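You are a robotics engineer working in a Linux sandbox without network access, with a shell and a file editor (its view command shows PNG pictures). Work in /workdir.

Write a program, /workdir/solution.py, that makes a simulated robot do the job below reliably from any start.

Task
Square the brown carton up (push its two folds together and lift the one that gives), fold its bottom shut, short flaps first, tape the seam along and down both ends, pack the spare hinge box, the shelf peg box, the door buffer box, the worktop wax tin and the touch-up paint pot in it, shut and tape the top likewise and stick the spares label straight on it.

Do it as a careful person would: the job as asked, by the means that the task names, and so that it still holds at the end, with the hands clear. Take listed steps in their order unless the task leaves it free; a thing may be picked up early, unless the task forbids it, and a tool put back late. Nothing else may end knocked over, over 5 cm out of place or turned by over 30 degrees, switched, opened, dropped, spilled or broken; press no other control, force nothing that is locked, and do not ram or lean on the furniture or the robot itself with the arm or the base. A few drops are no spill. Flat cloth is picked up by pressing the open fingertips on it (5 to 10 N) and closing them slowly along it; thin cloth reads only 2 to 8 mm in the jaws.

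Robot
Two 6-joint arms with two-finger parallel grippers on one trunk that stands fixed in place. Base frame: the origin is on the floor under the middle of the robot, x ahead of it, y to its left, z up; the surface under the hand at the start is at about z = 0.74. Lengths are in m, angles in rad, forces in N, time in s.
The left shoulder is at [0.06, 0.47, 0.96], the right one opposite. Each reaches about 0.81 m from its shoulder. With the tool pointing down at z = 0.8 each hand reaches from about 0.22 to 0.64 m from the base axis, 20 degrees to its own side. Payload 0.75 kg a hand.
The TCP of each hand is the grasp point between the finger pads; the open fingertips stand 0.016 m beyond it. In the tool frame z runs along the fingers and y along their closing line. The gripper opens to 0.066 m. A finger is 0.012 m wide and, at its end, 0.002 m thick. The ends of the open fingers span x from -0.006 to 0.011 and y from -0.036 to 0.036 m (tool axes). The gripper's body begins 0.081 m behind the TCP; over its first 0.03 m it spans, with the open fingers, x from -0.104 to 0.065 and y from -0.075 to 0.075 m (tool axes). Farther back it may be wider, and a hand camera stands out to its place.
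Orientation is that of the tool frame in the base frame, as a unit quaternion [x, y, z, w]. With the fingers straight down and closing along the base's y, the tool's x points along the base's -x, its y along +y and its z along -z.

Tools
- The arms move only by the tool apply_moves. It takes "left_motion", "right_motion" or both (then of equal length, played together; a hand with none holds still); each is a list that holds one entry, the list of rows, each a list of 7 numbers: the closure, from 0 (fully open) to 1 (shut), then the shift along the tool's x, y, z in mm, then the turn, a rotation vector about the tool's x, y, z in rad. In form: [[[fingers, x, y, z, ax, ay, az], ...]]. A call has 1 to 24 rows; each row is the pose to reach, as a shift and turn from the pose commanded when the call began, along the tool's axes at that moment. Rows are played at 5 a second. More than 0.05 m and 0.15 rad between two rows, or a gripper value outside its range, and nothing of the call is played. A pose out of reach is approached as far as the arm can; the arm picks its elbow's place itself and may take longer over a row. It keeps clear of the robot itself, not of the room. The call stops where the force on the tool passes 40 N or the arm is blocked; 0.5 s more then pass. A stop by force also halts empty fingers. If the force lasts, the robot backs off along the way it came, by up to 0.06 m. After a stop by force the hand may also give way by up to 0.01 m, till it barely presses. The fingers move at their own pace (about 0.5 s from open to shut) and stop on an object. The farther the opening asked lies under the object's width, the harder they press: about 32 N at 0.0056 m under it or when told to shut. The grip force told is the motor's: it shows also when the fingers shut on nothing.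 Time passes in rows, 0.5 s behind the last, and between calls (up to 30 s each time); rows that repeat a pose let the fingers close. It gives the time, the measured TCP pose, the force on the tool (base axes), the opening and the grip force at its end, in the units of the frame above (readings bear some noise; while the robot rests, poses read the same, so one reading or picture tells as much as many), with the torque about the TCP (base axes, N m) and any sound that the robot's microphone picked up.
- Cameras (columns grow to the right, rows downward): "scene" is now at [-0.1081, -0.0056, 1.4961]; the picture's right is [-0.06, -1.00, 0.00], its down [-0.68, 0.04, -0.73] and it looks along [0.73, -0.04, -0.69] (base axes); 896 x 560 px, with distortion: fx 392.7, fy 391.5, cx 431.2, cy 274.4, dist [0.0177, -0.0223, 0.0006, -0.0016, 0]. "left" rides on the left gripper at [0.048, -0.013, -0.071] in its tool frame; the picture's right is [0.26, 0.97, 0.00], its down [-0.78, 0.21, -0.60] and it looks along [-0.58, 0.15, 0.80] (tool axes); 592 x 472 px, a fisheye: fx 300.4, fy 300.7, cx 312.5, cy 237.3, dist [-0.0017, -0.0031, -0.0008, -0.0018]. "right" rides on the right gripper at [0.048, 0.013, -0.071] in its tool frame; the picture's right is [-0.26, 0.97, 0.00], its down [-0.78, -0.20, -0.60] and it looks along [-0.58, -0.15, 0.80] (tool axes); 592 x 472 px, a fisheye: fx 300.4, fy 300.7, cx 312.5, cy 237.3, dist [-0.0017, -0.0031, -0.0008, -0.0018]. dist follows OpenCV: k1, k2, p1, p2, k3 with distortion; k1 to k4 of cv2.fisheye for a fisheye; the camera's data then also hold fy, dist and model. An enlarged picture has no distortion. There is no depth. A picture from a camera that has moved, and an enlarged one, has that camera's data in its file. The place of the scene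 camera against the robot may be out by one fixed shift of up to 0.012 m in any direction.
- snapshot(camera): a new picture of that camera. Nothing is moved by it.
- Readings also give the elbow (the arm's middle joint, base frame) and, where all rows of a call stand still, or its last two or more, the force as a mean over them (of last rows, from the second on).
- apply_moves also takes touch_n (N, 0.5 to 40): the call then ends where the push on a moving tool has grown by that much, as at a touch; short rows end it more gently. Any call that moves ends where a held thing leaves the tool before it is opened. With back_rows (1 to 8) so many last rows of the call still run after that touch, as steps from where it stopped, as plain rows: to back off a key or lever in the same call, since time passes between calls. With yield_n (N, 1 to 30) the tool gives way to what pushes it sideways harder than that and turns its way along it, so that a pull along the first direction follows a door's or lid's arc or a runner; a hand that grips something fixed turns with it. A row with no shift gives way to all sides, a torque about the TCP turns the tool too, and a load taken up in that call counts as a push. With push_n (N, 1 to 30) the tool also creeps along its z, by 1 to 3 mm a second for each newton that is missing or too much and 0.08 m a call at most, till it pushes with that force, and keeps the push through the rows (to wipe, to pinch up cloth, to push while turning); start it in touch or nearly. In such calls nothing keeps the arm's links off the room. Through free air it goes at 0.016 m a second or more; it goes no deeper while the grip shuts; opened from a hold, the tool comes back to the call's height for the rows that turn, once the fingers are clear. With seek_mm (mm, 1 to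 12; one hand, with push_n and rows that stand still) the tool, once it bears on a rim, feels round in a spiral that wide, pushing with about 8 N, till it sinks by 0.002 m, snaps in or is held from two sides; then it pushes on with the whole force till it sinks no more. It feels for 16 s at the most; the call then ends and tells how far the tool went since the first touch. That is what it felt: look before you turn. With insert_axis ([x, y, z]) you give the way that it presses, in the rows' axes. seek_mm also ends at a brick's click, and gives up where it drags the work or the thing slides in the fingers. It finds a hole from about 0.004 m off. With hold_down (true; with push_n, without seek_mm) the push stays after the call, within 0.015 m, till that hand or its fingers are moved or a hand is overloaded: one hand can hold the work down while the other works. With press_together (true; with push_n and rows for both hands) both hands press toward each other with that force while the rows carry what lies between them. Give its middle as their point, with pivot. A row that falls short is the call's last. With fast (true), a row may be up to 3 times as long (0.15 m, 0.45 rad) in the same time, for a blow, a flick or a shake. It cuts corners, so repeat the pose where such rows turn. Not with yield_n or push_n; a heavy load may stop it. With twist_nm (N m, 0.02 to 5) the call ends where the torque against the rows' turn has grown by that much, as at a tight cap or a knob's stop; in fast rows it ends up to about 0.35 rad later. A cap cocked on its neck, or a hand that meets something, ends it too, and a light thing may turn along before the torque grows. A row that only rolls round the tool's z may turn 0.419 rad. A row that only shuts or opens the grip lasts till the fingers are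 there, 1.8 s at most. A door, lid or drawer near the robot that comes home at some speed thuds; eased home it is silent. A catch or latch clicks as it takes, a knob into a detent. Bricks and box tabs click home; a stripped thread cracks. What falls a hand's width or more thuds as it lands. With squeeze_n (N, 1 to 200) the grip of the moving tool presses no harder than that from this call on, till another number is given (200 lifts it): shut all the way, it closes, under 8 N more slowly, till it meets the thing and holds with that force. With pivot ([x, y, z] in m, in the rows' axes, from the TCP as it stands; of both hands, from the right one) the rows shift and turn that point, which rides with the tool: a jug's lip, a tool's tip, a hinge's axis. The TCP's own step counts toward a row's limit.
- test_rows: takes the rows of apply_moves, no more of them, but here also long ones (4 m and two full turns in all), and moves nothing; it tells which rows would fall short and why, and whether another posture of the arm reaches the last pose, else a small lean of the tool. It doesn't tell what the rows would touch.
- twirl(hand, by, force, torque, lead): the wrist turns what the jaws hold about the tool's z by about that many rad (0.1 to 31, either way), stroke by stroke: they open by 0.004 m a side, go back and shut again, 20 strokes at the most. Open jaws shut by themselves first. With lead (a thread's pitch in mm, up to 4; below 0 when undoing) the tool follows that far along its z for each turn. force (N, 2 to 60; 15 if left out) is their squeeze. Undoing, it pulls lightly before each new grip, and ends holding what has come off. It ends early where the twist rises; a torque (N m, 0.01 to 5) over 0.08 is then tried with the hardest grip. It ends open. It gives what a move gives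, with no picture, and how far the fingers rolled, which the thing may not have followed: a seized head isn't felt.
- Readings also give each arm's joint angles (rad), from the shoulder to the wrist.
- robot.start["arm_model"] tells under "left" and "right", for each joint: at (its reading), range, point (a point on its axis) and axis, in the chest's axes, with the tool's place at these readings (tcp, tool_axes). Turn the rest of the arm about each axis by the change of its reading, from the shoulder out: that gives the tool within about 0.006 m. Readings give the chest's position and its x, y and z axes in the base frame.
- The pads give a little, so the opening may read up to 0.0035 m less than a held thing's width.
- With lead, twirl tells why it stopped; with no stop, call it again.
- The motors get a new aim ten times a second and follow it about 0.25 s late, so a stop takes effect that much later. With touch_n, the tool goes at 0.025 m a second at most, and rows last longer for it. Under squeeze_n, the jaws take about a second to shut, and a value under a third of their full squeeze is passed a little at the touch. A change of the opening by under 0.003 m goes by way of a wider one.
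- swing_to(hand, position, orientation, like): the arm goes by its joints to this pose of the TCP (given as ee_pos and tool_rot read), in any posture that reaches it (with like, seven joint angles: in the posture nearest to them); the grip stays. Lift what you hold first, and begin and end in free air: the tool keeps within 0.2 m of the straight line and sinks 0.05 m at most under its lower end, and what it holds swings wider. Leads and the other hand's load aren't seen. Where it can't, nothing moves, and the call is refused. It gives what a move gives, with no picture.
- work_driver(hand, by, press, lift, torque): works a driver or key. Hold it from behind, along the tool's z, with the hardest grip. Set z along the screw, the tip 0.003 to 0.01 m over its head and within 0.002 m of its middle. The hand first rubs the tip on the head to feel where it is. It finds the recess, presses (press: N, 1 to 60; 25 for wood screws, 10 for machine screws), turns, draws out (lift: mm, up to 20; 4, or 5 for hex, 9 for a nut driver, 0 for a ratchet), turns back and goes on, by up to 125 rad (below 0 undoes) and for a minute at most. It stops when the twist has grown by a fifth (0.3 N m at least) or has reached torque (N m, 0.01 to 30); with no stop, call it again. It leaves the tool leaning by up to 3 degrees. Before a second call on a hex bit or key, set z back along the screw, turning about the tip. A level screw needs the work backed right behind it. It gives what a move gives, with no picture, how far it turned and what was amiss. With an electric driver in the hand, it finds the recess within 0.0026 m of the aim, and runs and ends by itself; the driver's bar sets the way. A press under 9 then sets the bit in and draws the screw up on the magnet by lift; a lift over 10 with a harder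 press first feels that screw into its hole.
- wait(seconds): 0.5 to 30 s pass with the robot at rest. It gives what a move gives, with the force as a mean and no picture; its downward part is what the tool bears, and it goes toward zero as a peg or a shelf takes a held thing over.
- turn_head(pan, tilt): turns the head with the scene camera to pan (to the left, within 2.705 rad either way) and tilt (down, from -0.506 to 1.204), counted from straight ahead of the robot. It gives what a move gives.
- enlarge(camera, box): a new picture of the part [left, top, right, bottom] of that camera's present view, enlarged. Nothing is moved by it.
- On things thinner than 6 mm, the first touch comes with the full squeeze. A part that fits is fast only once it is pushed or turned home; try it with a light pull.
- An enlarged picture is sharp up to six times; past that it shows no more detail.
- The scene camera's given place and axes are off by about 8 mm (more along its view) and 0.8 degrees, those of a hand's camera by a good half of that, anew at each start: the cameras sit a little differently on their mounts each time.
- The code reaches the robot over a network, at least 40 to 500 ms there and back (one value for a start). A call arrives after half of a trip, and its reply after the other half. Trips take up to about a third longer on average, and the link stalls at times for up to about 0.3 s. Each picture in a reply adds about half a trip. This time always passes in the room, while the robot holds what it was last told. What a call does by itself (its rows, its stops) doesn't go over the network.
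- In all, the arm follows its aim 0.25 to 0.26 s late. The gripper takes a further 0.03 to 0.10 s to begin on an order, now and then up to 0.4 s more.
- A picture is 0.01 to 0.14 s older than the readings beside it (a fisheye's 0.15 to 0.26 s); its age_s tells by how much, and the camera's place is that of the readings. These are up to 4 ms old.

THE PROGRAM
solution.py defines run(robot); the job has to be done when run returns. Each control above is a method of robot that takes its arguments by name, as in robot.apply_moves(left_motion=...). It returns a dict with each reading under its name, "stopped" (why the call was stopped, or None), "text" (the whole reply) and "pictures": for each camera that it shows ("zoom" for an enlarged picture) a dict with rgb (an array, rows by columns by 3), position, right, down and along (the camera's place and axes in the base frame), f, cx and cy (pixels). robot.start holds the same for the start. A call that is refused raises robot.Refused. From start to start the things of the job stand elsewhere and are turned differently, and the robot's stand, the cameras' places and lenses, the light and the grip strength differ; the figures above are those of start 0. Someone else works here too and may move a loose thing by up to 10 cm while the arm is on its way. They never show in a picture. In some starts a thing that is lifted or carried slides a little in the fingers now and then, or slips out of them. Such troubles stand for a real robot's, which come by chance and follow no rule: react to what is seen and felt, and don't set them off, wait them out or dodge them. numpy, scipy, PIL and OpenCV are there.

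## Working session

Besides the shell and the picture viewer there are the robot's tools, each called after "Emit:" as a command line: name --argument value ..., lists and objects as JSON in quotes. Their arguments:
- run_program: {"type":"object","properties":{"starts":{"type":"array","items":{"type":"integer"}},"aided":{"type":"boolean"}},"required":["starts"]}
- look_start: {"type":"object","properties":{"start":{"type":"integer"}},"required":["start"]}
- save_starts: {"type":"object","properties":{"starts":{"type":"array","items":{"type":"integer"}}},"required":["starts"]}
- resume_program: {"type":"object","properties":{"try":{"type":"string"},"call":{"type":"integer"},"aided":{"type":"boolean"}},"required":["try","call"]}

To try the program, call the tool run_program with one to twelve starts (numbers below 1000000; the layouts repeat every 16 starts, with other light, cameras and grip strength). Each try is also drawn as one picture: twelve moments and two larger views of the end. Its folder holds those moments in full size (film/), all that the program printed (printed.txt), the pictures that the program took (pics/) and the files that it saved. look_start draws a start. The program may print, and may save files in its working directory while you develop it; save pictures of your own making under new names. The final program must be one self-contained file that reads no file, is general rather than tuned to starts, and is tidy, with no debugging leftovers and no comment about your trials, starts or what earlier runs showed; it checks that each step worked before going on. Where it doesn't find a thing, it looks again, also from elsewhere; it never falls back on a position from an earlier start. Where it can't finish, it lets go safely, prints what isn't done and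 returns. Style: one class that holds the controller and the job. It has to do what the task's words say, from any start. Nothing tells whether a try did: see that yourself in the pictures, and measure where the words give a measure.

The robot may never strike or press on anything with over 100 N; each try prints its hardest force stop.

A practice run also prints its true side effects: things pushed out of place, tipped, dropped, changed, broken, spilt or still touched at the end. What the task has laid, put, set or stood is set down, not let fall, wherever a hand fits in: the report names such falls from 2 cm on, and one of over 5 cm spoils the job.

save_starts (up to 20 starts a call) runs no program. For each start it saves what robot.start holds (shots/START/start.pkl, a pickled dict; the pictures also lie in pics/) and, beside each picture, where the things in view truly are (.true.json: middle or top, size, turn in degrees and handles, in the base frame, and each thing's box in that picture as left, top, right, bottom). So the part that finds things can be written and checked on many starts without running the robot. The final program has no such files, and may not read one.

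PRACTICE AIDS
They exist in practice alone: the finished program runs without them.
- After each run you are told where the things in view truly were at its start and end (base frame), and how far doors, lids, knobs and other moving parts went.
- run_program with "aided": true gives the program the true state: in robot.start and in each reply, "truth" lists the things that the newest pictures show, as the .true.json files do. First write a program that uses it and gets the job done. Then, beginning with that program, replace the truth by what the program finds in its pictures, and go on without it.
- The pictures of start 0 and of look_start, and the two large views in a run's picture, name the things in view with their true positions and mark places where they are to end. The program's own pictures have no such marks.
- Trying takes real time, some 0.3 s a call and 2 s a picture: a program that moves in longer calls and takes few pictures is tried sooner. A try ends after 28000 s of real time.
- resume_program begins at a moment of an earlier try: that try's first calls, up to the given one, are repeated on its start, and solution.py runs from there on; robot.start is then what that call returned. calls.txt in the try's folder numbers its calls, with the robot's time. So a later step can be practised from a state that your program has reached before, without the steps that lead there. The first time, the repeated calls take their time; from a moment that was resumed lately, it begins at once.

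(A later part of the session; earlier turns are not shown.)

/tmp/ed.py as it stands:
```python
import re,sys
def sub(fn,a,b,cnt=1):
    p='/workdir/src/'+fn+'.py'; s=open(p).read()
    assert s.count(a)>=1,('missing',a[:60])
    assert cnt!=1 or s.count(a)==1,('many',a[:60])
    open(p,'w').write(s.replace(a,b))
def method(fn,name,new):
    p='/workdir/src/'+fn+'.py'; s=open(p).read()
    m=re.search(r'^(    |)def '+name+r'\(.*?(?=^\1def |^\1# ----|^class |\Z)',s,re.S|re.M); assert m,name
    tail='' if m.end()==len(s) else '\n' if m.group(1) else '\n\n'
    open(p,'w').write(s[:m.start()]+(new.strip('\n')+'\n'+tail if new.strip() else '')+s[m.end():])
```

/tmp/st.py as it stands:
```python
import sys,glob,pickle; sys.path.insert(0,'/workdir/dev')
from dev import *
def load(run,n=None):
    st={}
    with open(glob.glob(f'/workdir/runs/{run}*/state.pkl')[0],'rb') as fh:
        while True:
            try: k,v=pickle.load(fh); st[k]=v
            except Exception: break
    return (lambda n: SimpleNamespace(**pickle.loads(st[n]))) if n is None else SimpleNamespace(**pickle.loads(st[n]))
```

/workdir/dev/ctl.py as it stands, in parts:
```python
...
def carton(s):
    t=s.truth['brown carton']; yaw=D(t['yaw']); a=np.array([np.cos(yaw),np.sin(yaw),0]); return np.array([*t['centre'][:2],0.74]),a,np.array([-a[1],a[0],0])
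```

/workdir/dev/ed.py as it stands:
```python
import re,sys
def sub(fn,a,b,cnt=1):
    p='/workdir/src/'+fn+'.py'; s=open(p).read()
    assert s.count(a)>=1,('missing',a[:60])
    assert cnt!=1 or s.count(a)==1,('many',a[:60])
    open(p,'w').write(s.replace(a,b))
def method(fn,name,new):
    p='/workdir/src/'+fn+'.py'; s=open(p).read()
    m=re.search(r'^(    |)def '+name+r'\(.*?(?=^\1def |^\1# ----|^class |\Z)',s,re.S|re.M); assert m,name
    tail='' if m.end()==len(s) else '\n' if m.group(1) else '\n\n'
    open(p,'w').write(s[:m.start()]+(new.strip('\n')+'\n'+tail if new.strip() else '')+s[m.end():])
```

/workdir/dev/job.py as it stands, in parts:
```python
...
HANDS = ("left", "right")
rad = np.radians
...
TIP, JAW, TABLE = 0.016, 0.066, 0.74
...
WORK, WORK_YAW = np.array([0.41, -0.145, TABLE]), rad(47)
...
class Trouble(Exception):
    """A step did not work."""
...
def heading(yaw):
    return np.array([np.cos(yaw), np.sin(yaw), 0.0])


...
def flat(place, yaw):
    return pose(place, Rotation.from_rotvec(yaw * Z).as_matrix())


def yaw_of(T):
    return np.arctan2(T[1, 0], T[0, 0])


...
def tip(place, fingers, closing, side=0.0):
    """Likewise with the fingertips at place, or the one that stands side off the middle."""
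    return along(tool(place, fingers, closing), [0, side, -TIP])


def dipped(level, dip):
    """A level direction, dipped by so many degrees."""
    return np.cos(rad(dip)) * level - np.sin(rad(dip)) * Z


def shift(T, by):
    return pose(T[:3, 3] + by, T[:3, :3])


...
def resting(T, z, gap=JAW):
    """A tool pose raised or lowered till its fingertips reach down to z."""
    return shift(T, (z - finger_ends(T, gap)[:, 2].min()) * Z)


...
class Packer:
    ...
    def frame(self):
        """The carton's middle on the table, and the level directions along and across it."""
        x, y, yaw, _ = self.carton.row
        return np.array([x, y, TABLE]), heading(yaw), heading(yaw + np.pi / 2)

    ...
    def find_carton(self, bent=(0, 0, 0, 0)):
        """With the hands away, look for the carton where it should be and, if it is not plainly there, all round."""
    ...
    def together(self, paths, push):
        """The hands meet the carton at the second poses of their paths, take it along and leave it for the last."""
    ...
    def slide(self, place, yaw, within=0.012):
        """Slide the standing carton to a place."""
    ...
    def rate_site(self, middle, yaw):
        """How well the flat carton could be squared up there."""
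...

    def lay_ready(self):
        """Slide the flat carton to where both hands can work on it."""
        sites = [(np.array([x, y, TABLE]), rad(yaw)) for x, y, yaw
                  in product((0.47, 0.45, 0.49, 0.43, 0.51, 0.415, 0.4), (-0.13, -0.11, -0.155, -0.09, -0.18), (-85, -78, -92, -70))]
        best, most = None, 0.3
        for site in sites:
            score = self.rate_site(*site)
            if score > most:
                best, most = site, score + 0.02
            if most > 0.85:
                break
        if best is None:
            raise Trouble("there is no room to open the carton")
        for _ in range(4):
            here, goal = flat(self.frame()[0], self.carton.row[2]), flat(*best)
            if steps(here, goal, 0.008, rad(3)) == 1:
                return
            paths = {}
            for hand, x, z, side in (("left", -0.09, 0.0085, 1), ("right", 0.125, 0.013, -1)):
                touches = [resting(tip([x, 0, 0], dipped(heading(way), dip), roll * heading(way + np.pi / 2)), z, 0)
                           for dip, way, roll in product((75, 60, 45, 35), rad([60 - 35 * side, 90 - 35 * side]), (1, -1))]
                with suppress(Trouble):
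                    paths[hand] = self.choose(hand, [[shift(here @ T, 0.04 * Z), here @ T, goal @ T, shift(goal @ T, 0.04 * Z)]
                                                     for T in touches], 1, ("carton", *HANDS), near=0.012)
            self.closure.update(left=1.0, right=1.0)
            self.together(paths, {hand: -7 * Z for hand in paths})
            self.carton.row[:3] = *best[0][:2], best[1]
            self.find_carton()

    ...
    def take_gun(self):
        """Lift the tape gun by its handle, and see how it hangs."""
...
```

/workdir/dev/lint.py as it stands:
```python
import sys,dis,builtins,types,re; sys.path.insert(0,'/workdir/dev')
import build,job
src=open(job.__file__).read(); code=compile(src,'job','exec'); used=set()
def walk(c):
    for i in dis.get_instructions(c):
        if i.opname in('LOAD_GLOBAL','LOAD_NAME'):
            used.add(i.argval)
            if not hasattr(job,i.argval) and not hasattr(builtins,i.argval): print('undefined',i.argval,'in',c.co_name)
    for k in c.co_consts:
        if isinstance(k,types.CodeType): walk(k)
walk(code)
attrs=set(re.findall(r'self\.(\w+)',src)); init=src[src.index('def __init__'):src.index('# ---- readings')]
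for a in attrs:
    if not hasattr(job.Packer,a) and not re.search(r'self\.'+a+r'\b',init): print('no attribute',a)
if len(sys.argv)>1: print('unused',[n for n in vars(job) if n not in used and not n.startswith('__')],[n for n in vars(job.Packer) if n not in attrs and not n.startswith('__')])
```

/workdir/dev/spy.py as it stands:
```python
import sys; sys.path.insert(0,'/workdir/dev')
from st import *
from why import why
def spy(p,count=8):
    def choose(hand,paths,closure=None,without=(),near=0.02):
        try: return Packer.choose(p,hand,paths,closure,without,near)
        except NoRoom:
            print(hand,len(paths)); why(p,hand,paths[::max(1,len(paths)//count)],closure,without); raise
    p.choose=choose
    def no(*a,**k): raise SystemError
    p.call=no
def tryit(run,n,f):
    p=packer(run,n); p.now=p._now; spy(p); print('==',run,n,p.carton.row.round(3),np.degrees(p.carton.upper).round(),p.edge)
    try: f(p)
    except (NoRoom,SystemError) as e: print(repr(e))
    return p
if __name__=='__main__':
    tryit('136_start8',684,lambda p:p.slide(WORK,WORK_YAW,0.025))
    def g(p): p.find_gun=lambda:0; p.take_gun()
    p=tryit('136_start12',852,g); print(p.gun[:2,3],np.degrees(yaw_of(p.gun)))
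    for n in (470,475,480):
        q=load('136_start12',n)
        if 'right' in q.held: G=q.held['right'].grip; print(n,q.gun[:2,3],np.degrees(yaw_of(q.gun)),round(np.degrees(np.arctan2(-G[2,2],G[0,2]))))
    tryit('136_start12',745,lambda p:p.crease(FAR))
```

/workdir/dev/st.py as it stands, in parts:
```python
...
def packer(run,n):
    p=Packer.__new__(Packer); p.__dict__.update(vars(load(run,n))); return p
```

```bash
cd /workdir; export OMP_NUM_THREADS=1; cat > /tmp/t.py <<'EOF'
import sys; sys.path.insert(0,'/workdir/dev')
from st import *
k=int(sys.argv[1])
p=packer(f'136_start{k}',190); p.now=p._now; t0=time.time()
sc={(x,y,yaw):p.rate_site(np.array([x,y,TABLE])/[1000,1000,1],rad(yaw)) for x,y,yaw in product(range(385,530,15), range(-210,-20,22), (-99,-92,-85, -78, -71,-64))}
top=sorted(sc,key=lambda s:-round(sc[s],2))
print(k,p.edge,p.gun[:2,3],sum(v>0.3 for v in sc.values()),sum(v>0.8 for v in sc.values()),[(s,round(float(sc[s]),2)) for s in top[:12]],round(time.time()-t0))
EOF
python3 /tmp/t.py 7 & python3 /tmp/t.py 10; wait
```

```text
7 0.224 [ 0.3713 -0.642 ] 3 0 [((415, -166, -78), 0.66), ((415, -188, -78), 0.6), ((415, -210, -78), 0.37), ((430, -188, -85), 0.22), ((400, -210, -78), -0.0), ((415, -210, -92), -0.01), ((385, -210, -78), -0.02), ((400, -188, -78), -0.02), ((400, -166, -78), -0.02), ((400, -144, -78), -0.02), ((400, -122, -78), -0.02), ((430, -210, -92), -0.02)] 33
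10 0.26 [ 0.4637 -0.5319] 22 2 [((520, -100, -99), 1.0), ((460, -56, -71), 0.97), ((445, -56, -71), 0.79), ((505, -122, -99), 0.76), ((505, -100, -99), 0.76), ((505, -78, -99), 0.76), ((430, -34, -71), 0.74), ((430, -56, -78), 0.67), ((430, -34, -78), 0.67), ((445, -34, -78), 0.67), ((445, -34, -71), 0.67), ((460, -34, -71), 0.67)] 41
```

```bash
cd /workdir; export OMP_NUM_THREADS=1; cat > /tmp/e.py <<'EOF'
import sys; sys.path.insert(0,'/workdir/dev')
from ed import *
method('60_carton','lay_ready','''
    def best_site(self):
        """The best place for squaring the carton up, and its rating; sites straight before the robot come first."""
        sites = product(np.arange(0.39, 0.53, 0.01), np.arange(-0.21, -0.03, 0.02), (-99, -92, -85, -78, -71))
        best, most = None, 0.3
        for x, y, yaw in sorted(sites, key=lambda site: np.linalg.norm(np.subtract(site, (0.46, -0.13, -81)) / (1, 1.5, 400))):
            score = self.rate_site(np.array([x, y, TABLE]), rad(yaw))
            if score > most + 0.02:
                best, most = flat([x, y, TABLE], rad(yaw)), score
            if most > 0.92:
                break
        if best is None:
            raise Trouble("there is no room to open the carton")
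        return best, most

    def lay_ready(self):
        """Slide the flat carton to where both hands can work on it."""
        goal, score = self.best_site()
        for count in range(5):
            here = flat(self.frame()[0], self.carton.row[2])
            if self.rate_site(here[:3, 3], yaw_of(here)) > score * (0.9 - 0.12 * count):
                return
            paths = {}
            for hand, x, z, side in (("left", -0.09, 0.0085, 1), ("right", 0.125, 0.013, -1)):
                touches = [resting(tip([x, 0, 0], dipped(heading(way), dip), roll * heading(way + np.pi / 2)), z, 0)
                           for dip, way, roll in product((75, 60, 45, 35), rad([60 - 35 * side, 90 - 35 * side]), (1, -1))]
                with suppress(Trouble):
                    paths[hand] = self.choose(hand, [[shift(here @ T, 0.04 * Z), here @ T, goal @ T, shift(goal @ T, 0.04 * Z)]
                                                     for T in touches], 1, ("carton", *HANDS), near=0.012)
            self.closure.update(left=1.0, right=1.0)
            self.together(paths, {hand: -7 * Z for hand in paths})
            self.carton.row[:3] = *goal[:2, 3], yaw_of(goal)
            self.find_carton()
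''')
EOF
python3 /tmp/e.py; python3 dev/build.py; python3 dev/lint.py; cat > /tmp/t.py <<'EOF'
import sys; sys.path.insert(0,'/workdir/dev')
from st import *
from spy import *
for k,n in ((5,191),(7,190),(11,183),(10,190),(12,260)):
    p=packer(f'136_start{k}',n); p.now=p._now; t0=time.time(); g,s=p.best_site(); print(k,g[:2,3],np.degrees(yaw_of(g)),round(s,2),round(time.time()-t0))
tryit('136_start8',684,lambda p:p.slide(WORK,WORK_YAW,0.025))
def g(p): p.find_gun=lambda:0; p.take_gun()
p=tryit('136_start12',852,g)
for t in ("right hand out of reach, approached as far as the arm can: row 6 (row 6: the arm would meet the robot's body; short by 0.004 m and 0.0 rad)",'right hand out of reach, approached as far as the arm can: row 20 (row 20: joint 5 at its end (1 is at the shoulder); short by 0.007 m and 0.0 rad)'):
    print(re.findall(r"row (\d+):[^:]*short by ([0-9.]+) m and ([0-9.]+) rad",t))
EOF
python3 /tmp/t.py; grep -h "out of reach" runs/*/printed.txt | grep -o "out of reach.*" | cut -c1-260 | sed 's/[0-9.]\+/N/g' | sort | uniq -c | sort -rn | head -5
```

```text
5 [ 0.47 -0.13] -85.0 0.96 1
7 [ 0.42 -0.19] -78.0 0.63 30
11 [ 0.47 -0.13] -85.0 0.96 1
10 [ 0.51 -0.11] -99.0 0.99 45
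12 [ 0.45 -0.15] -78.0 1.0 1
== 136_start8 684 [ 0.426 -0.192  0.124  1.591] [ -2. -48.   1. -49.] 0.31
SystemError()
== 136_start12 852 [ 0.41  -0.149  0.824  1.57 ] [90. 90. 90. 90.] 0.226
SystemError()
[('6', '0.004', '0.0')]
[('20', '0.007', '0.0')]
      3 out of reach, approached as far as the arm can: row N (row N: joint N at its end (N is at the shoulder); short by N m and N rad)
      3 out of reach"))
      2 out of reach
      1 out of reach, approached as far as the arm can: row N (row N: the arm is stretched; short by N m and N rad)
      1 out of reach [('tape_seam', N), ('travel', N), ('pass_through', N)]
```

Emit:
run_program --starts '[21,23,24,25,26,27,28,30,31,18,20,29]' --aided true

```text
start 21: the program ran to its end; ended at 1862 s after 878 calls; force stops 1, the hardest at 48 N; side effects: none; picture: runs/137_start21/film.png
truly, at the start (base frame, m): brown carton middle [0.373, -0.13, 0.742], turned -55.0 degrees; spare hinge box middle [0.32, 0.189, 0.757], turned -46.0 degrees; brown carton inside top [0.336, -0.156, 0.828], turned -55.0 degrees; shelf peg box middle [0.292, 0.366, 0.753], turned 25.0 degrees; door buffer box middle [0.496, 0.208, 0.755], turned 157.0 degrees; worktop wax tin middle [0.446, 0.093, 0.753], turned -40.0 degrees; touch-up paint pot middle [0.557, 0.065, 0.765], turned -4.0 degrees; spares label middle [0.598, 0.205, 0.815], turned -95.0 degrees; brown carton front bottom flap middle [0.296, -0.184, 0.742], turned to 0.0 degrees (shut 90.0, open 0.0); brown carton left wall middle [0.352, -0.101, 0.749], turned to 2.0 degrees (shut 90.0, open 0.0); brown carton left bottom flap middle [0.279, -0.153, 0.749], turned to 0.0 degrees (shut 90.0, open 0.0); brown carton back wall middle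 [0.471, -0.268, 0.752], turned to 178.0 degrees (shut 90.0, open 0.0); brown carton back bottom flap middle [0.395, -0.323, 0.752], turned to 0.0 degrees (shut 90.0, open 0.0); brown carton front top flap middle [0.449, -0.075, 0.742], turned to 0.0 degrees (shut 90.0, open 0.0); brown carton left top flap middle [0.426, -0.049, 0.749], turned to 0.0 degrees (shut 90.0, open 0.0); brown carton back top flap middle [0.548, -0.214, 0.752], turned to 0.0 degrees (shut 90.0, open 0.0)
truly, at the end (base frame, m): brown carton middle [0.427, -0.032, 0.792], turned 1.0 degrees; spares label middle [0.422, -0.07, 0.845], turned -88.0 degrees
truly, parts that move: brown carton front bottom flap turns from 90 (shut) to 0 (open) degrees: 0 at the start, -2 to 90.6 on the way, 90 at the end; brown carton left wall turns from 90 (shut) to 0 (open) degrees: 2 at the start, 2 to 113.7 on the way, 89.2 at the end; brown carton left bottom flap turns from 90 (shut) to 0 (open) degrees: 0 at the start, 0 to 157.3 on the way, 89.7 at the end; brown carton back wall turns from 90 (shut) to 0 (open) degrees: 178 at the start, 45 to 178 on the way, 90.8 at the end; brown carton back bottom flap turns from 90 (shut) to 0 (open) degrees: 0 at the start, -1.2 to 90.8 on the way, 90 at the end; brown carton front top flap turns from 90 (shut) to 0 (open) degrees: 0 at the start, -87.5 to 90.4 on the way, 90.3 at the end; brown carton left top flap turns from 90 (shut) to 0 (open) degrees: 0 at the start, 0 to 154.4 on the way, 90.3 at the end; brown carton back top flap turns from 90 (shut) to 0 (open) degrees: 0 at the start, -93.5 to 90.4 on the way, 90.1 at the end
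[425] tape | rrr| r| r| snap
[635] Drawing back, because the touch-up paint pot has moved. pack:1829 pick:1111
[812] tape | rrr| rr| r| snap
[877] The carton is packed, taped and labelled.
1992s real

start 23: the program ran to its end; ended at 2090 s after 972 calls; force stops 0; side effects: none; picture: runs/137_start23/film.png
truly, at the start (base frame, m): brown carton middle [0.349, -0.255, 0.742], turned -64.0 degrees; spare hinge box middle [0.328, 0.19, 0.757], turned 78.0 degrees; brown carton inside top [0.309, -0.275, 0.828], turned -64.0 degrees; shelf peg box middle [0.403, -0.034, 0.753], turned 71.0 degrees; door buffer box middle [0.358, 0.081, 0.755], turned -150.0 degrees; worktop wax tin middle [0.312, -0.047, 0.753], turned -117.0 degrees; touch-up paint pot middle [0.493, -0.078, 0.765], turned 164.0 degrees; spares label middle [0.476, 0.109, 0.815], turned -88.0 degrees; brown carton front bottom flap middle [0.264, -0.297, 0.742], turned to 0.0 degrees (shut 90.0, open 0.0); brown carton left bottom flap middle [0.252, -0.264, 0.749], turned to 0.0 degrees (shut 90.0, open 0.0); brown carton back bottom flap middle [0.34, -0.449, 0.752], turned to 0.0 degrees (shut 90.0, open 0.0); brown carton left wall middle [0.333, -0.224, 0.749], turned to 2.0 degrees (shut 90.0, open 0.0); brown carton back wall middle [0.424, -0.407, 0.752], turned to 178.0 degrees (shut 90.0, open 0.0); brown carton front top flap middle [0.433, -0.214, 0.742], turned to 0.0 degrees (shut 90.0, open 0.0); brown carton left top flap middle [0.414, -0.184, 0.749], turned to 0.0 degrees (shut 90.0, open 0.0); brown carton back top flap middle [0.508, -0.366, 0.752], turned to 0.0 degrees (shut 90.0, open 0.0)
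truly, at the end (base frame, m): brown carton middle [0.348, -0.08, 0.792], turned 43.0 degrees; spare hinge box middle [0.43, -0.167, 0.76], turned -48.0 degrees; shelf peg box middle [0.381, -0.112, 0.756], turned 132.0 degrees; door buffer box middle [0.436, -0.169, 0.792], turned 132.0 degrees; worktop wax tin middle [0.434, -0.163, 0.821], turned 21.0 degrees; touch-up paint pot middle [0.384, -0.11, 0.794], turned -92.0 degrees; spares label middle [0.476, 0.109, 0.815], turned -88.0 degrees; blue tape gun middle [0.386, -0.644, 0.769], turned -7.0 degrees
truly, parts that move: brown carton front bottom flap turns from 90 (shut) to 0 (open) degrees: 0 at the start, -1.4 to 90.6 on the way, 90 at the end; brown carton left bottom flap turns from 90 (shut) to 0 (open) degrees: 0 at the start, 0 to 152.9 on the way, 89.7 at the end; brown carton back bottom flap turns from 90 (shut) to 0 (open) degrees: 0 at the start, -1 to 90.9 on the way, 90 at the end; brown carton left wall turns from 90 (shut) to 0 (open) degrees: 2 at the start, 2 to 117 on the way, 89.1 at the end; brown carton back wall turns from 90 (shut) to 0 (open) degrees: 178 at the start, 45 to 178 on the way, 90.9 at the end; brown carton front top flap turns from 90 (shut) to 0 (open) degrees: 0 at the start, -91.3 to 90.4 on the way, 45 at the end; brown carton left top flap turns from 90 (shut) to 0 (open) degrees: 0 at the start, 0 to 154.3 on the way, 88.7 at the end; brown carton back top flap turns from 90 (shut) to 0 (open) degrees: 0 at the start, -94.2 to 90.5 on the way, 52 at the end
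[359] Drawing back, because the right hand has no room for its work. shut_and_tape:2002 shut_short_flaps:1628 crease:1581 choose:124 choose:877
[501] Drawing back, because the tape does not lie along the whole seam. shut_and_tape:2005 tape_seam:1795
[569] tape | rr| rr| rr| snap
[936] Drawing back, because the tape does not catch. shut_and_tape:2005 tape_seam:1786
[963] Drawing back, because the left hand has no room for its work. shut_and_tape:2001 slide:1315 pinch:1304 choose:124 choose:877
[967] Stopped because the left hand has no room for its work. shut_and_tape:2001 slide:1315 pinch:1304 choose:124 choose:877
2262s real

start 24: the program ran to its end; ended at 914 s after 400 calls; force stops 0; side effects: none; picture: runs/137_start24/film.png
truly, at the start (base frame, m): brown carton middle [0.452, -0.188, 0.742], turned -70.0 degrees; spare hinge box middle [0.595, 0.028, 0.757], turned 46.0 degrees; brown carton inside top [0.41, -0.204, 0.828], turned -70.0 degrees; shelf peg box middle [0.373, 0.063, 0.753], turned -64.0 degrees; door buffer box middle [0.381, 0.172, 0.755], turned 108.0 degrees; worktop wax tin middle [0.475, 0.045, 0.753], turned 43.0 degrees; touch-up paint pot middle [0.48, 0.178, 0.765], turned 129.0 degrees; spares label middle [0.603, 0.21, 0.815], turned -67.0 degrees; brown carton left bottom flap middle [0.355, -0.186, 0.749], turned to 0.0 degrees (shut 90.0, open 0.0); brown carton front bottom flap middle [0.364, -0.221, 0.742], turned to 0.0 degrees (shut 90.0, open 0.0); brown carton left wall middle [0.44, -0.155, 0.749], turned to 2.0 degrees (shut 90.0, open 0.0); brown carton left top flap middle [0.524, -0.124, 0.749], turned to 0.0 degrees (shut 90.0, open 0.0); brown carton front top flap middle [0.54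, -0.156, 0.742], turned to 0.0 degrees (shut 90.0, open 0.0); brown carton back bottom flap middle [0.423, -0.38, 0.752], turned to 0.0 degrees (shut 90.0, open 0.0); brown carton back wall middle [0.511, -0.347, 0.752], turned to 178.0 degrees (shut 90.0, open 0.0); label feeder middle [0.627, 0.22, 0.777], turned -67.0 degrees
truly, at the end (base frame, m): brown carton middle [0.346, -0.06, 0.876], turned -138.0 degrees; spare hinge box middle [0.597, 0.372, 0.757], turned 136.0 degrees; brown carton inside top [0.404, -0.124, 0.921], turned -138.0 degrees; shelf peg box middle [0.359, 0.292, 0.753], turned -180.0 degrees; door buffer box middle [0.381, 0.172, 0.755], turned 108.0 degrees; worktop wax tin middle [0.48, 0.334, 0.753], turned 31.0 degrees; touch-up paint pot middle [0.48, 0.178, 0.765], turned 129.0 degrees; spares label middle [0.603, 0.21, 0.815], turned -67.0 degrees; blue tape gun middle [0.501, -0.562, 0.769], turned 6.0 degrees
truly, parts that move: brown carton left bottom flap turns from 90 (shut) to 0 (open) degrees: 0 at the start, 0 to 148.9 on the way, 94.5 at the end; brown carton front bottom flap turns from 90 (shut) to 0 (open) degrees: 0 at the start, -2.1 to 0.1 on the way, -0.8 at the end; brown carton left wall turns from 90 (shut) to 0 (open) degrees: 2 at the start, 2 to 121.4 on the way, 87.7 at the end; brown carton left top flap turns from 90 (shut) to 0 (open) degrees: 0 at the start, 0 to 0 on the way, 0 at the end; brown carton front top flap turns from 90 (shut) to 0 (open) degrees: 0 at the start, 0 to 2.9 on the way, 1.3 at the end; brown carton back bottom flap turns from 90 (shut) to 0 (open) degrees: 0 at the start, -1.6 to 0.7 on the way, -1.3 at the end; brown carton back wall turns from 90 (shut) to 0 (open) degrees: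 178 at the start, 45 to 178 on the way, 92.3 at the end; brown carton back top flap turns from 90 (shut) to 0 (open) degrees: 0 at the start, 0 to 0.7 on the way, 0.5 at the end
[317] Drawing back, because the right hand has no room for its work. shut_and_tape:2002 shut_short_flaps:1628 crease:1581 choose:124 choose:877
[350] Drawing back, because the carton is not as it should be. shut_and_tape:2002 shut_short_flaps:1632 find_carton:1266 see_carton:134 see_carton:1247
[394] Drawing back, because the left hand has no room for its work. shut_and_tape:2002 shut_short_flaps:1627 hold_carton:1522 choose:124 choose:877
[398] Stopped because the left hand has no room for its work. shut_and_tape:2002 shut_short_flaps:1627 hold_carton:1522 choose:124 choose:877
903s real

start 25: the program ran to its end; ended at 1956 s after 963 calls; force stops 1, the hardest at 41 N; side effects: none; picture: runs/137_start25/film.png
truly, at the start (base frame, m): brown carton middle [0.362, -0.182, 0.742], turned -83.0 degrees; spare hinge box middle [0.358, 0.151, 0.757], turned -171.0 degrees; brown carton inside top [0.318, -0.188, 0.828], turned -83.0 degrees; shelf peg box middle [0.379, 0.034, 0.753], turned -59.0 degrees; door buffer box middle [0.479, 0.141, 0.755], turned -150.0 degrees; worktop wax tin middle [0.483, 0.259, 0.753], turned 4.0 degrees; touch-up paint pot middle [0.503, 0.015, 0.765], turned 27.0 degrees; spares label middle [0.594, 0.17, 0.815], turned -83.0 degrees; brown carton back top flap middle [0.475, -0.34, 0.752], turned to 0.0 degrees (shut 90.0, open 0.0); brown carton back wall middle [0.382, -0.351, 0.752], turned to 178.0 degrees (shut 90.0, open 0.0); brown carton front top flap middle [0.455, -0.171, 0.742], turned to 0.0 degrees (shut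 90.0, open 0.0); brown carton left top flap middle [0.447, -0.137, 0.749], turned to 0.0 degrees (shut 90.0, open 0.0); brown carton left wall middle [0.358, -0.147, 0.749], turned to 2.0 degrees (shut 90.0, open 0.0); brown carton back bottom flap middle [0.289, -0.362, 0.752], turned to 0.0 degrees (shut 90.0, open 0.0); brown carton front bottom flap middle [0.269, -0.193, 0.742], turned to 0.0 degrees (shut 90.0, open 0.0); brown carton left bottom flap middle [0.269, -0.158, 0.749], turned to 0.0 degrees (shut 90.0, open 0.0)
truly, at the end (base frame, m): brown carton middle [0.42, -0.033, 0.792], turned 1.0 degrees; spares label middle [0.415, -0.075, 0.845], turned -90.0 degrees; blue tape gun middle [0.52, -0.59, 0.769], turned 22.0 degrees
truly, parts that move: brown carton back top flap turns from 90 (shut) to 0 (open) degrees: 0 at the start, -92.1 to 90.3 on the way, 90 at the end; brown carton back wall turns from 90 (shut) to 0 (open) degrees: 178 at the start, 45 to 178 on the way, 91.3 at the end; brown carton front top flap turns from 90 (shut) to 0 (open) degrees: 0 at the start, -86.7 to 90.3 on the way, 90.2 at the end; brown carton left top flap turns from 90 (shut) to 0 (open) degrees: 0 at the start, -0.3 to 151 on the way, 90 at the end; brown carton left wall turns from 90 (shut) to 0 (open) degrees: 2 at the start, 2 to 120.9 on the way, 88.7 at the end; brown carton back bottom flap turns from 90 (shut) to 0 (open) degrees: 0 at the start, -1.5 to 90.5 on the way, 90 at the end; brown carton front bottom flap turns from 90 (shut) to 0 (open) degrees: 0 at the start, -2 to 90.4 on the way, 90 at the end; brown carton left bottom flap turns from 90 (shut) to 0 (open) degrees: 0 at the start, -1.6 to 155.9 on the way, 89.7 at the end
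[163] Drawing back, because the fingers came down on the shelf peg box. clear_away:1191 shift_good:1149 pick:1115
[203] Drawing back, because something has slipped out of the jaws. clear_away:1191 shift_good:1157 set_down:1129 travel:831 pass_through:852
[223] Drawing back, because the touch-up paint pot has moved. clear_away:1191 shift_good:1149 pick:1111
[293] Drawing back, because a move fell short: stopped in row 21 (right hand): the arm was blocked; the commanded pose is now the measur open_carton:1996 push_folds:1456
[337] Drawing back, because the carton is not as it should be. open_carton:1997 stand_up:1471 see_carton:134 see_carton:1247
[365] Drawing back, because a move fell short: stopped in row 2 (right hand): the force on the tool passed its limit at 41 N (the readin open_carton:1996 push_folds:1459
[533] tape | rrr| rr| r| snap
[608] Drawing back, because the fingers came down on the spare hinge box. pack:1829 pick:1115
[903] tape | rrr| rr| rsnap, r| snap
[962] The carton is packed, taped and labelled.
2137s real

start 26: the program ran to its end; ended at 1846 s after 845 calls; force stops 0; side effects: none; picture: runs/137_start26/film.png
truly, at the start (base frame, m): brown carton middle [0.439, -0.121, 0.742], turned -98.0 degrees; spare hinge box middle [0.348, 0.112, 0.757], turned 39.0 degrees; brown carton inside top [0.395, -0.115, 0.828], turned -98.0 degrees; shelf peg box middle [0.356, 0.311, 0.753], turned -33.0 degrees; door buffer box middle [0.589, 0.234, 0.755], turned 118.0 degrees; worktop wax tin middle [0.456, 0.176, 0.753], turned -71.0 degrees; touch-up paint pot middle [0.449, 0.076, 0.765], turned 113.0 degrees; spares label middle [0.654, 0.1, 0.815], turned -112.0 degrees; brown carton left bottom flap middle [0.355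, -0.074, 0.749], turned to 0.0 degrees (shut 90.0, open 0.0); brown carton front bottom flap middle [0.346, -0.108, 0.742], turned to 0.0 degrees (shut 90.0, open 0.0); brown carton left wall middle [0.444, -0.086, 0.749], turned to 2.0 degrees (shut 90.0, open 0.0); brown carton back bottom flap middle [0.322, -0.276, 0.752], turned to 0.0 degrees (shut 90.0, open 0.0); brown carton back wall middle [0.415, -0.289, 0.752], turned to 178.0 degrees (shut 90.0, open 0.0); brown carton left top flap middle [0.533, -0.099, 0.749], turned to 0.0 degrees (shut 90.0, open 0.0); brown carton right bottom flap middle [0.321, -0.312, 0.745], turned to -0.0 degrees (shut 90.0, open 0.0); brown carton front top flap middle [0.532, -0.134, 0.742], turned to 0.0 degrees (shut 90.0, open 0.0)
truly, at the end (base frame, m): brown carton middle [0.418, -0.03, 0.792], turned 1.0 degrees; spares label middle [0.415, -0.07, 0.845], turned -90.0 degrees; blue tape gun middle [0.476, -0.536, 0.769], turned 16.0 degrees
truly, parts that move: brown carton left bottom flap turns from 90 (shut) to 0 (open) degrees: 0 at the start, 0 to 157.4 on the way, 89.7 at the end; brown carton front bottom flap turns from 90 (shut) to 0 (open) degrees: 0 at the start, -3 to 90.3 on the way, 90 at the end; brown carton left wall turns from 90 (shut) to 0 (open) degrees: 2 at the start, 2 to 121.3 on the way, 87.7 at the end; brown carton back bottom flap turns from 90 (shut) to 0 (open) degrees: 0 at the start, -1.5 to 90.4 on the way, 90 at the end; brown carton back wall turns from 90 (shut) to 0 (open) degrees: 178 at the start, 45 to 178 on the way, 92.3 at the end; brown carton left top flap turns from 90 (shut) to 0 (open) degrees: 0 at the start, -1.5 to 151.1 on the way, 90 at the end; brown carton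 right bottom flap turns from 90 (shut) to 0 (open) degrees: -0 at the start, -5 to 160.6 on the way, 89.8 at the end; brown carton front top flap turns from 90 (shut) to 0 (open) degrees: 0 at the start, -88.2 to 90.3 on the way, 90.2 at the end
[358] tape | rrr| r| r| snap
[424] Drawing back, because something has slipped out of the jaws. pack:1828 hand_over:1862 shift_good:1157 set_down:1129 travel:831
[481] Drawing back, because something has slipped out of the jaws. pack:1828 hand_over:1862 shift_good:1157 set_down:1129 travel:831
[603] Drawing back, because something has slipped out of the jaws. pack:1828 hand_over:1862 shift_good:1149 pick:1124
[778] tape | rrr| rr| r| snap
[842] The carton is packed, taped and labelled.
2003s real

start 27: the program ran to its end; ended at 1910 s after 836 calls; force stops 0; side effects: none; picture: runs/137_start27/film.png
truly, at the start (base frame, m): spare hinge box middle [0.353, 0.171, 0.757], turned 89.0 degrees; brown carton inside top [0.473, -0.144, 0.828], turned -102.0 degrees; shelf peg box middle [0.392, 0.051, 0.753], turned 78.0 degrees; door buffer box middle [0.472, 0.196, 0.755], turned 90.0 degrees; worktop wax tin middle [0.519, 0.06, 0.753], turned 173.0 degrees; touch-up paint pot middle [0.556, 0.128, 0.765], turned 4.0 degrees; spares label middle [0.637, 0.224, 0.815], turned -82.0 degrees; brown carton left bottom flap middle [0.436, -0.1, 0.749], turned to 0.0 degrees (shut 90.0, open 0.0); brown carton front bottom flap middle [0.425, -0.134, 0.742], turned to 0.0 degrees (shut 90.0, open 0.0); brown carton back bottom flap middle [0.39, -0.3, 0.752], turned to 0.0 degrees (shut 90.0, open 0.0); brown carton left wall middle [0.524, -0.119, 0.749], turned to 2.0 degrees (shut 90.0,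 open 0.0); brown carton right bottom flap middle [0.386, -0.335, 0.745], turned to -0.0 degrees (shut 90.0, open 0.0); label feeder middle [0.663, 0.228, 0.777], turned -82.0 degrees; brown carton back wall middle [0.482, -0.32, 0.752], turned to 178.0 degrees (shut 90.0, open 0.0)
truly, at the end (base frame, m): brown carton middle [0.419, -0.037, 0.792], turned 1.0 degrees; spares label middle [0.414, -0.077, 0.845], turned -89.0 degrees
truly, parts that move: brown carton left bottom flap turns from 90 (shut) to 0 (open) degrees: 0 at the start, 0 to 160.2 on the way, 89.7 at the end; brown carton front bottom flap turns from 90 (shut) to 0 (open) degrees: 0 at the start, -2.1 to 90.4 on the way, 90 at the end; brown carton back bottom flap turns from 90 (shut) to 0 (open) degrees: 0 at the start, -6.6 to 90.5 on the way, 90 at the end; brown carton left wall turns from 90 (shut) to 0 (open) degrees: 2 at the start, 2 to 121.2 on the way, 88.6 at the end; brown carton right bottom flap turns from 90 (shut) to 0 (open) degrees: -0 at the start, -0 to 168.1 on the way, 89.9 at the end; brown carton back wall turns from 90 (shut) to 0 (open) degrees: 178 at the start, 45 to 178 on the way, 91.4 at the end; brown carton left top flap turns from 90 (shut) to 0 (open) degrees: 0 at the start, 0 to 154.5 on the way, 90.5 at the end; brown carton front top flap turns from 90 (shut) to 0 (open) degrees: 0 at the start, -88.3 to 90.3 on the way, 90.2 at the end
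[166] Drawing back, because something has slipped out of the jaws. clear_away:1191 shift_good:1157 set_down:1129 travel:831 pass_through:852
[325] Drawing back, because the left hand has no room for its work. shut_and_tape:2002 shut_short_flaps:1627 hold_carton:1522 choose:124 choose:877
[404] tape | rr| rr| r| snap
[771] tape | rrr| rr| r| snap
[833] The carton is packed, taped and labelled.
1963s real

start 28: the program ran to its end; ended at 1238 s after 591 calls; force stops 0; side effects: spare hinge box was let fall 3 cm into its place; picture: runs/137_start28/film.png
truly, at the start (base frame, m): brown carton middle [0.355, -0.215, 0.742], turned -90.0 degrees; spare hinge box middle [0.526, -0.024, 0.757], turned 3.0 degrees; brown carton inside top [0.31, -0.215, 0.828], turned -90.0 degrees; shelf peg box middle [0.294, 0.18, 0.753], turned 22.0 degrees; door buffer box middle [0.355, -0.057, 0.755], turned -151.0 degrees; worktop wax tin middle [0.404, 0.143, 0.753], turned -2.0 degrees; touch-up paint pot middle [0.441, -0.049, 0.765], turned -13.0 degrees; spares label middle [0.48, 0.08, 0.815], turned -90.0 degrees; label feeder middle [0.506, 0.08, 0.777], turned -90.0 degrees; brown carton left wall middle [0.355, -0.18, 0.749], turned to 2.0 degrees (shut 90.0, open 0.0); brown carton left bottom flap middle [0.265, -0.18, 0.749], turned to 0.0 degrees (shut 90.0, open 0.0); brown carton front bottom flap middle [0.261, -0.215, 0.742], turned to 0.0 degrees (shut 90.0, open 0.0); brown carton left top flap middle [0.445, -0.18, 0.749], turned to 0.0 degrees (shut 90.0, open 0.0); brown carton back wall middle [0.355, -0.385, 0.752], turned to 178.0 degrees (shut 90.0, open 0.0); brown carton back bottom flap middle [0.261, -0.385, 0.752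], turned to 0.0 degrees (shut 90.0, open 0.0); brown carton front top flap middle [0.449, -0.215, 0.742], turned to 0.0 degrees (shut 90.0, open 0.0)
truly, at the end (base frame, m): brown carton middle [0.395, -0.106, 0.792], turned 8.0 degrees; spare hinge box middle [0.572, 0.34, 0.757], turned 2.0 degrees; brown carton inside top [0.407, -0.192, 0.748], turned 8.0 degrees; shelf peg box middle [0.294, 0.18, 0.753], turned 22.0 degrees; door buffer box middle [0.372, 0.275, 0.755], turned -179.0 degrees; worktop wax tin middle [0.404, 0.143, 0.753], turned -2.0 degrees; touch-up paint pot middle [0.497, 0.243, 0.765], turned -21.0 degrees; spares label middle [0.48, 0.08, 0.815], turned -90.0 degrees; blue tape gun middle [0.381, -0.658, 0.769], turned 9.0 degrees; brown carton back top flap middle [0.424, -0.309, 0.873], turned to -46.1 degrees (shut 90.0, open 0.0)
truly, parts that move: brown carton left wall turns from 90 (shut) to 0 (open) degrees: 2 at the start, 2 to 121.4 on the way, 89.9 at the end; brown carton left bottom flap turns from 90 (shut) to 0 (open) degrees: 0 at the start, -0.6 to 156.5 on the way, 92.4 at the end; brown carton front bottom flap turns from 90 (shut) to 0 (open) degrees: 0 at the start, -1.4 to 90.7 on the way, 90.4 at the end; brown carton left top flap turns from 90 (shut) to 0 (open) degrees: 0 at the start, 0 to 0 on the way, 0 at the end; brown carton back wall turns from 90 (shut) to 0 (open) degrees: 178 at the start, 45 to 178 on the way, 90.1 at the end; brown carton back bottom flap turns from 90 (shut) to 0 (open) degrees: 0 at the start, -1.5 to 90.7 on the way, 90.4 at the end; brown carton front top flap turns from 90 (shut) to 0 (open) degrees: 0 at the start, -87.6 to 2.8 on the way, -43.7 at the end; brown carton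 back top flap turns from 90 (shut) to 0 (open) degrees: 0 at the start, -92.4 to 2.3 on the way, -46.1 at the end
[155] Drawing back, because the right hand has no room for its work. clear_away:1188 shift_good:1149 pick:1107 way_to:1102 choose:124
[167] Drawing back, because the right hand has no room for its work. clear_away:1188 shift_good:1149 pick:1107 way_to:1102 choose:124
[200] Drawing back, because the right hand has no room for its work. clear_away:1188 shift_good:1149 pick:1107 way_to:1102 choose:124
[212] Drawing back, because the right hand has no room for its work. clear_away:1188 shift_good:1149 pick:1107 way_to:1102 choose:124
[232] Drawing back, because something has slipped out of the jaws. clear_away:1188 shift_good:1157 set_down:1129 travel:831 pass_through:852
[251] Drawing back, because the right hand has no room for its work. clear_away:1188 shift_good:1149 pick:1107 way_to:1102 choose:124
[508] tape | rrr| rr| r| snap
[568] Drawing back, because something has slipped out of the jaws. pack:1828 hand_over:1862 shift_good:1157 set_down:1129 travel:831
[584] Drawing back, because no way into the carton for the spare hinge box. pack:1824 packing_grips:1818
[589] Stopped because no way into the carton for the spare hinge box. pack:1824 packing_grips:1818
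1317s real

start 30: the program ran to its end; ended at 2009 s after 782 calls; force stops 0; side effects: none; picture: runs/137_start30/film.png
truly, at the start (base frame, m): brown carton middle [0.432, -0.1, 0.742], turned -57.0 degrees; spare hinge box middle [0.45, 0.188, 0.757], turned 93.0 degrees; brown carton inside top [0.395, -0.124, 0.828], turned -57.0 degrees; shelf peg box middle [0.345, 0.161, 0.753], turned 93.0 degrees; door buffer box middle [0.292, 0.306, 0.755], turned 66.0 degrees; worktop wax tin middle [0.545, 0.106, 0.753], turned 165.0 degrees; touch-up paint pot middle [0.456, 0.302, 0.765], turned -155.0 degrees; spares label middle [0.572, 0.231, 0.815], turned -72.0 degrees; brown carton left bottom flap middle [0.338, -0.12, 0.749], turned to 0.0 degrees (shut 90.0, open 0.0); brown carton left wall middle [0.413, -0.071, 0.749], turned to 2.0 degrees (shut 90.0, open 0.0); brown carton front bottom flap middle [0.354, -0.151, 0.742], turned to 0.0 degrees (shut 90.0, open 0.0); brown carton left top flap middle [0.488, -0.021, 0.749], turned to 0.0 degrees (shut 90.0, open 0.0); brown carton front top flap middle [0.511, -0.048, 0.742], turned to 0.0 degrees (shut 90.0, open 0.0); brown carton back bottom flap middle [0.447, -0.293, 0.752], turned to 0.0 degrees (shut 90.0, open 0.0); brown carton back wall middle [0.526, -0.242, 0.752], turned to 178.0 degrees (shut 90.0, open 0.0); brown carton back top flap middle [0.604, -0.191, 0.752], turned to 0.0 degrees (shut 90.0, open 0.0)
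truly, at the end (base frame, m): brown carton middle [0.425, -0.031, 0.792], turned 0.0 degrees; spares label middle [0.423, -0.07, 0.845], turned -90.0 degrees
truly, parts that move: brown carton left bottom flap turns from 90 (shut) to 0 (open) degrees: 0 at the start, 0 to 160.3 on the way, 89.7 at the end; brown carton left wall turns from 90 (shut) to 0 (open) degrees: 2 at the start, 2 to 116.3 on the way, 88.1 at the end; brown carton front bottom flap turns from 90 (shut) to 0 (open) degrees: 0 at the start, -1.9 to 90.4 on the way, 90 at the end; brown carton left top flap turns from 90 (shut) to 0 (open) degrees: 0 at the start, 0 to 151.8 on the way, 90 at the end; brown carton front top flap turns from 90 (shut) to 0 (open) degrees: 0 at the start, -89.3 to 90.4 on the way, 90.3 at the end; brown carton back bottom flap turns from 90 (shut) to 0 (open) degrees: 0 at the start, -1.5 to 90.5 on the way, 90 at the end; brown carton back wall turns from 90 (shut) to 0 (open) degrees: 178 at the start, 45 to 178 on the way, 91.9 at the end; brown carton back top flap turns from 90 (shut) to 0 (open) degrees: 0 at the start, -93.1 to 90.4 on the way, 89.9 at the end
[378] tape | rrr| r| r| snap
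[726] tape | rrr| r| r| snap
[781] The carton is packed, taped and labelled.
1980s real

start 31: the program ran to its end; ended at 1063 s after 548 calls; force stops 0; side effects: none; picture: runs/137_start31/film.png
truly, at the start (base frame, m): brown carton middle [0.329, -0.233, 0.742], turned -85.0 degrees; spare hinge box middle [0.331, 0.068, 0.757], turned -141.0 degrees; brown carton inside top [0.285, -0.237, 0.828], turned -85.0 degrees; shelf peg box middle [0.306, 0.226, 0.753], turned -75.0 degrees; door buffer box middle [0.277, -0.035, 0.755], turned 86.0 degrees; worktop wax tin middle [0.37, -0.035, 0.753], turned 125.0 degrees; touch-up paint pot middle [0.583, -0.061, 0.765], turned 171.0 degrees; spares label middle [0.541, 0.105, 0.815], turned -82.0 degrees; brown carton back wall middle [0.345, -0.402, 0.752], turned to 178.0 degrees (shut 90.0, open 0.0); brown carton back top flap middle [0.438, -0.394, 0.752], turned to 0.0 degrees (shut 90.0, open 0.0); brown carton back bottom flap middle [0.251, -0.411, 0.752], turned to 0.0 degrees (shut 90.0, open 0.0); brown carton front top flap middle [0.423, -0.225, 0.742], turned to 0.0 degrees (shut 90.0, open 0.0); brown carton left wall middle [0.326, -0.198, 0.749], turned to 2.0 degrees (shut 90.0, open 0.0); brown carton left top flap middle [0.416, -0.19, 0.749], turned to 0.0 degrees (shut 90.0, open 0.0); brown carton front bottom flap middle [0.236, -0.241, 0.742], turned to 0.0 degrees (shut 90.0, open 0.0); brown carton left bottom flap middle [0.237, -0.206, 0.749], turned to 0.0 degrees (shut 90.0, open 0.0)
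truly, at the end (base frame, m): brown carton middle [0.34, -0.083, 0.876], turned -133.0 degrees; spare hinge box middle [0.417, 0.228, 0.757], turned -180.0 degrees; brown carton inside top [0.403, -0.142, 0.921], turned -133.0 degrees; shelf peg box middle [0.306, 0.226, 0.753], turned -75.0 degrees; door buffer box middle [0.557, 0.273, 0.755], turned 90.0 degrees; worktop wax tin middle [0.277, 0.353, 0.753], turned -99.0 degrees; touch-up paint pot middle [0.398, 0.354, 0.765], turned -180.0 degrees; spares label middle [0.541, 0.105, 0.815], turned -82.0 degrees; blue tape gun middle [0.425, -0.672, 0.767], turned 39.0 degrees
truly, parts that move: brown carton back wall turns from 90 (shut) to 0 (open) degrees: 178 at the start, 45 to 178 on the way, 91.8 at the end; brown carton back top flap turns from 90 (shut) to 0 (open) degrees: 0 at the start, -1.9 to 4.9 on the way, 0.4 at the end; brown carton back bottom flap turns from 90 (shut) to 0 (open) degrees: 0 at the start, -1.5 to 90.6 on the way, 90.2 at the end; brown carton front top flap turns from 90 (shut) to 0 (open) degrees: 0 at the start, -1.2 to 3.7 on the way, 2.1 at the end; brown carton left wall turns from 90 (shut) to 0 (open) degrees: 2 at the start, 2 to 114.8 on the way, 88.2 at the end; brown carton left top flap turns from 90 (shut) to 0 (open) degrees: 0 at the start, 0 to 0 on the way, 0 at the end; brown carton front bottom flap turns from 90 (shut) to 0 (open) degrees: 0 at the start, -2.7 to 90.5 on the way, 90.4 at the end; brown carton left bottom flap turns from 90 (shut) to 0 (open) degrees: 0 at the start, -1.7 to 165.3 on the way, 93.7 at the end
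[207] Drawing back, because something has slipped out of the jaws. clear_away:1188 shift_good:1157 set_down:1132
[439] Drawing back, because the tape does not lie along the whole seam. shut_and_tape:2005 tape_seam:1795
[491] Drawing back, because something has slipped out of the jaws. shut_and_tape:2005 tape_seam:1792 return_gun:1758 set_down:1129 travel:831
[520] Drawing back, because the tape gun is not to be seen. survey:981 find_gun:1076 search:1030
[543] Drawing back, because the tape gun is not to be seen. survey:981 find_gun:1076 search:1030
[547] Stopped because the tape gun is not to be seen. survey:981 find_gun:1076 search:1030
1218s real

start 18: the program ran to its end; ended at 1647 s after 766 calls; force stops 0; side effects: none; picture: runs/137_start18/film.png
truly, at the start (base frame, m): brown carton middle [0.461, -0.145, 0.742], turned -110.0 degrees; spare hinge box middle [0.365, 0.274, 0.757], turned -45.0 degrees; brown carton inside top [0.419, -0.13, 0.828], turned -110.0 degrees; shelf peg box middle [0.388, 0.171, 0.753], turned -84.0 degrees; door buffer box middle [0.464, 0.251, 0.755], turned 50.0 degrees; worktop wax tin middle [0.502, 0.109, 0.753], turned 61.0 degrees; touch-up paint pot middle [0.355, 0.075, 0.765], turned -42.0 degrees; spares label middle [0.651, 0.125, 0.815], turned -62.0 degrees; brown carton left bottom flap middle [0.388, -0.082, 0.749], turned to 0.0 degrees (shut 90.0, open 0.0); brown carton front bottom flap middle [0.373, -0.113, 0.742], turned to 0.0 degrees (shut 90.0, open 0.0); label feeder middle [0.673, 0.137, 0.777], turned -62.0 degrees; brown carton back bottom flap middle [0.316, -0.273, 0.752], turned to 0.0 degrees (shut 90.0, open 0.0); brown carton left wall middle [0.473, -0.112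, 0.749], turned to 2.0 degrees (shut 90.0, open 0.0); brown carton right bottom flap middle [0.308, -0.308, 0.745], turned to -0.0 degrees (shut 90.0, open 0.0); brown carton back wall middle [0.404, -0.305, 0.752], turned to 178.0 degrees (shut 90.0, open 0.0); brown carton left top flap middle [0.558, -0.142, 0.749], turned to 0.0 degrees (shut 90.0, open 0.0)
truly, at the end (base frame, m): brown carton middle [0.418, -0.035, 0.792], turned 0.0 degrees; spares label middle [0.651, 0.125, 0.815], turned -62.0 degrees
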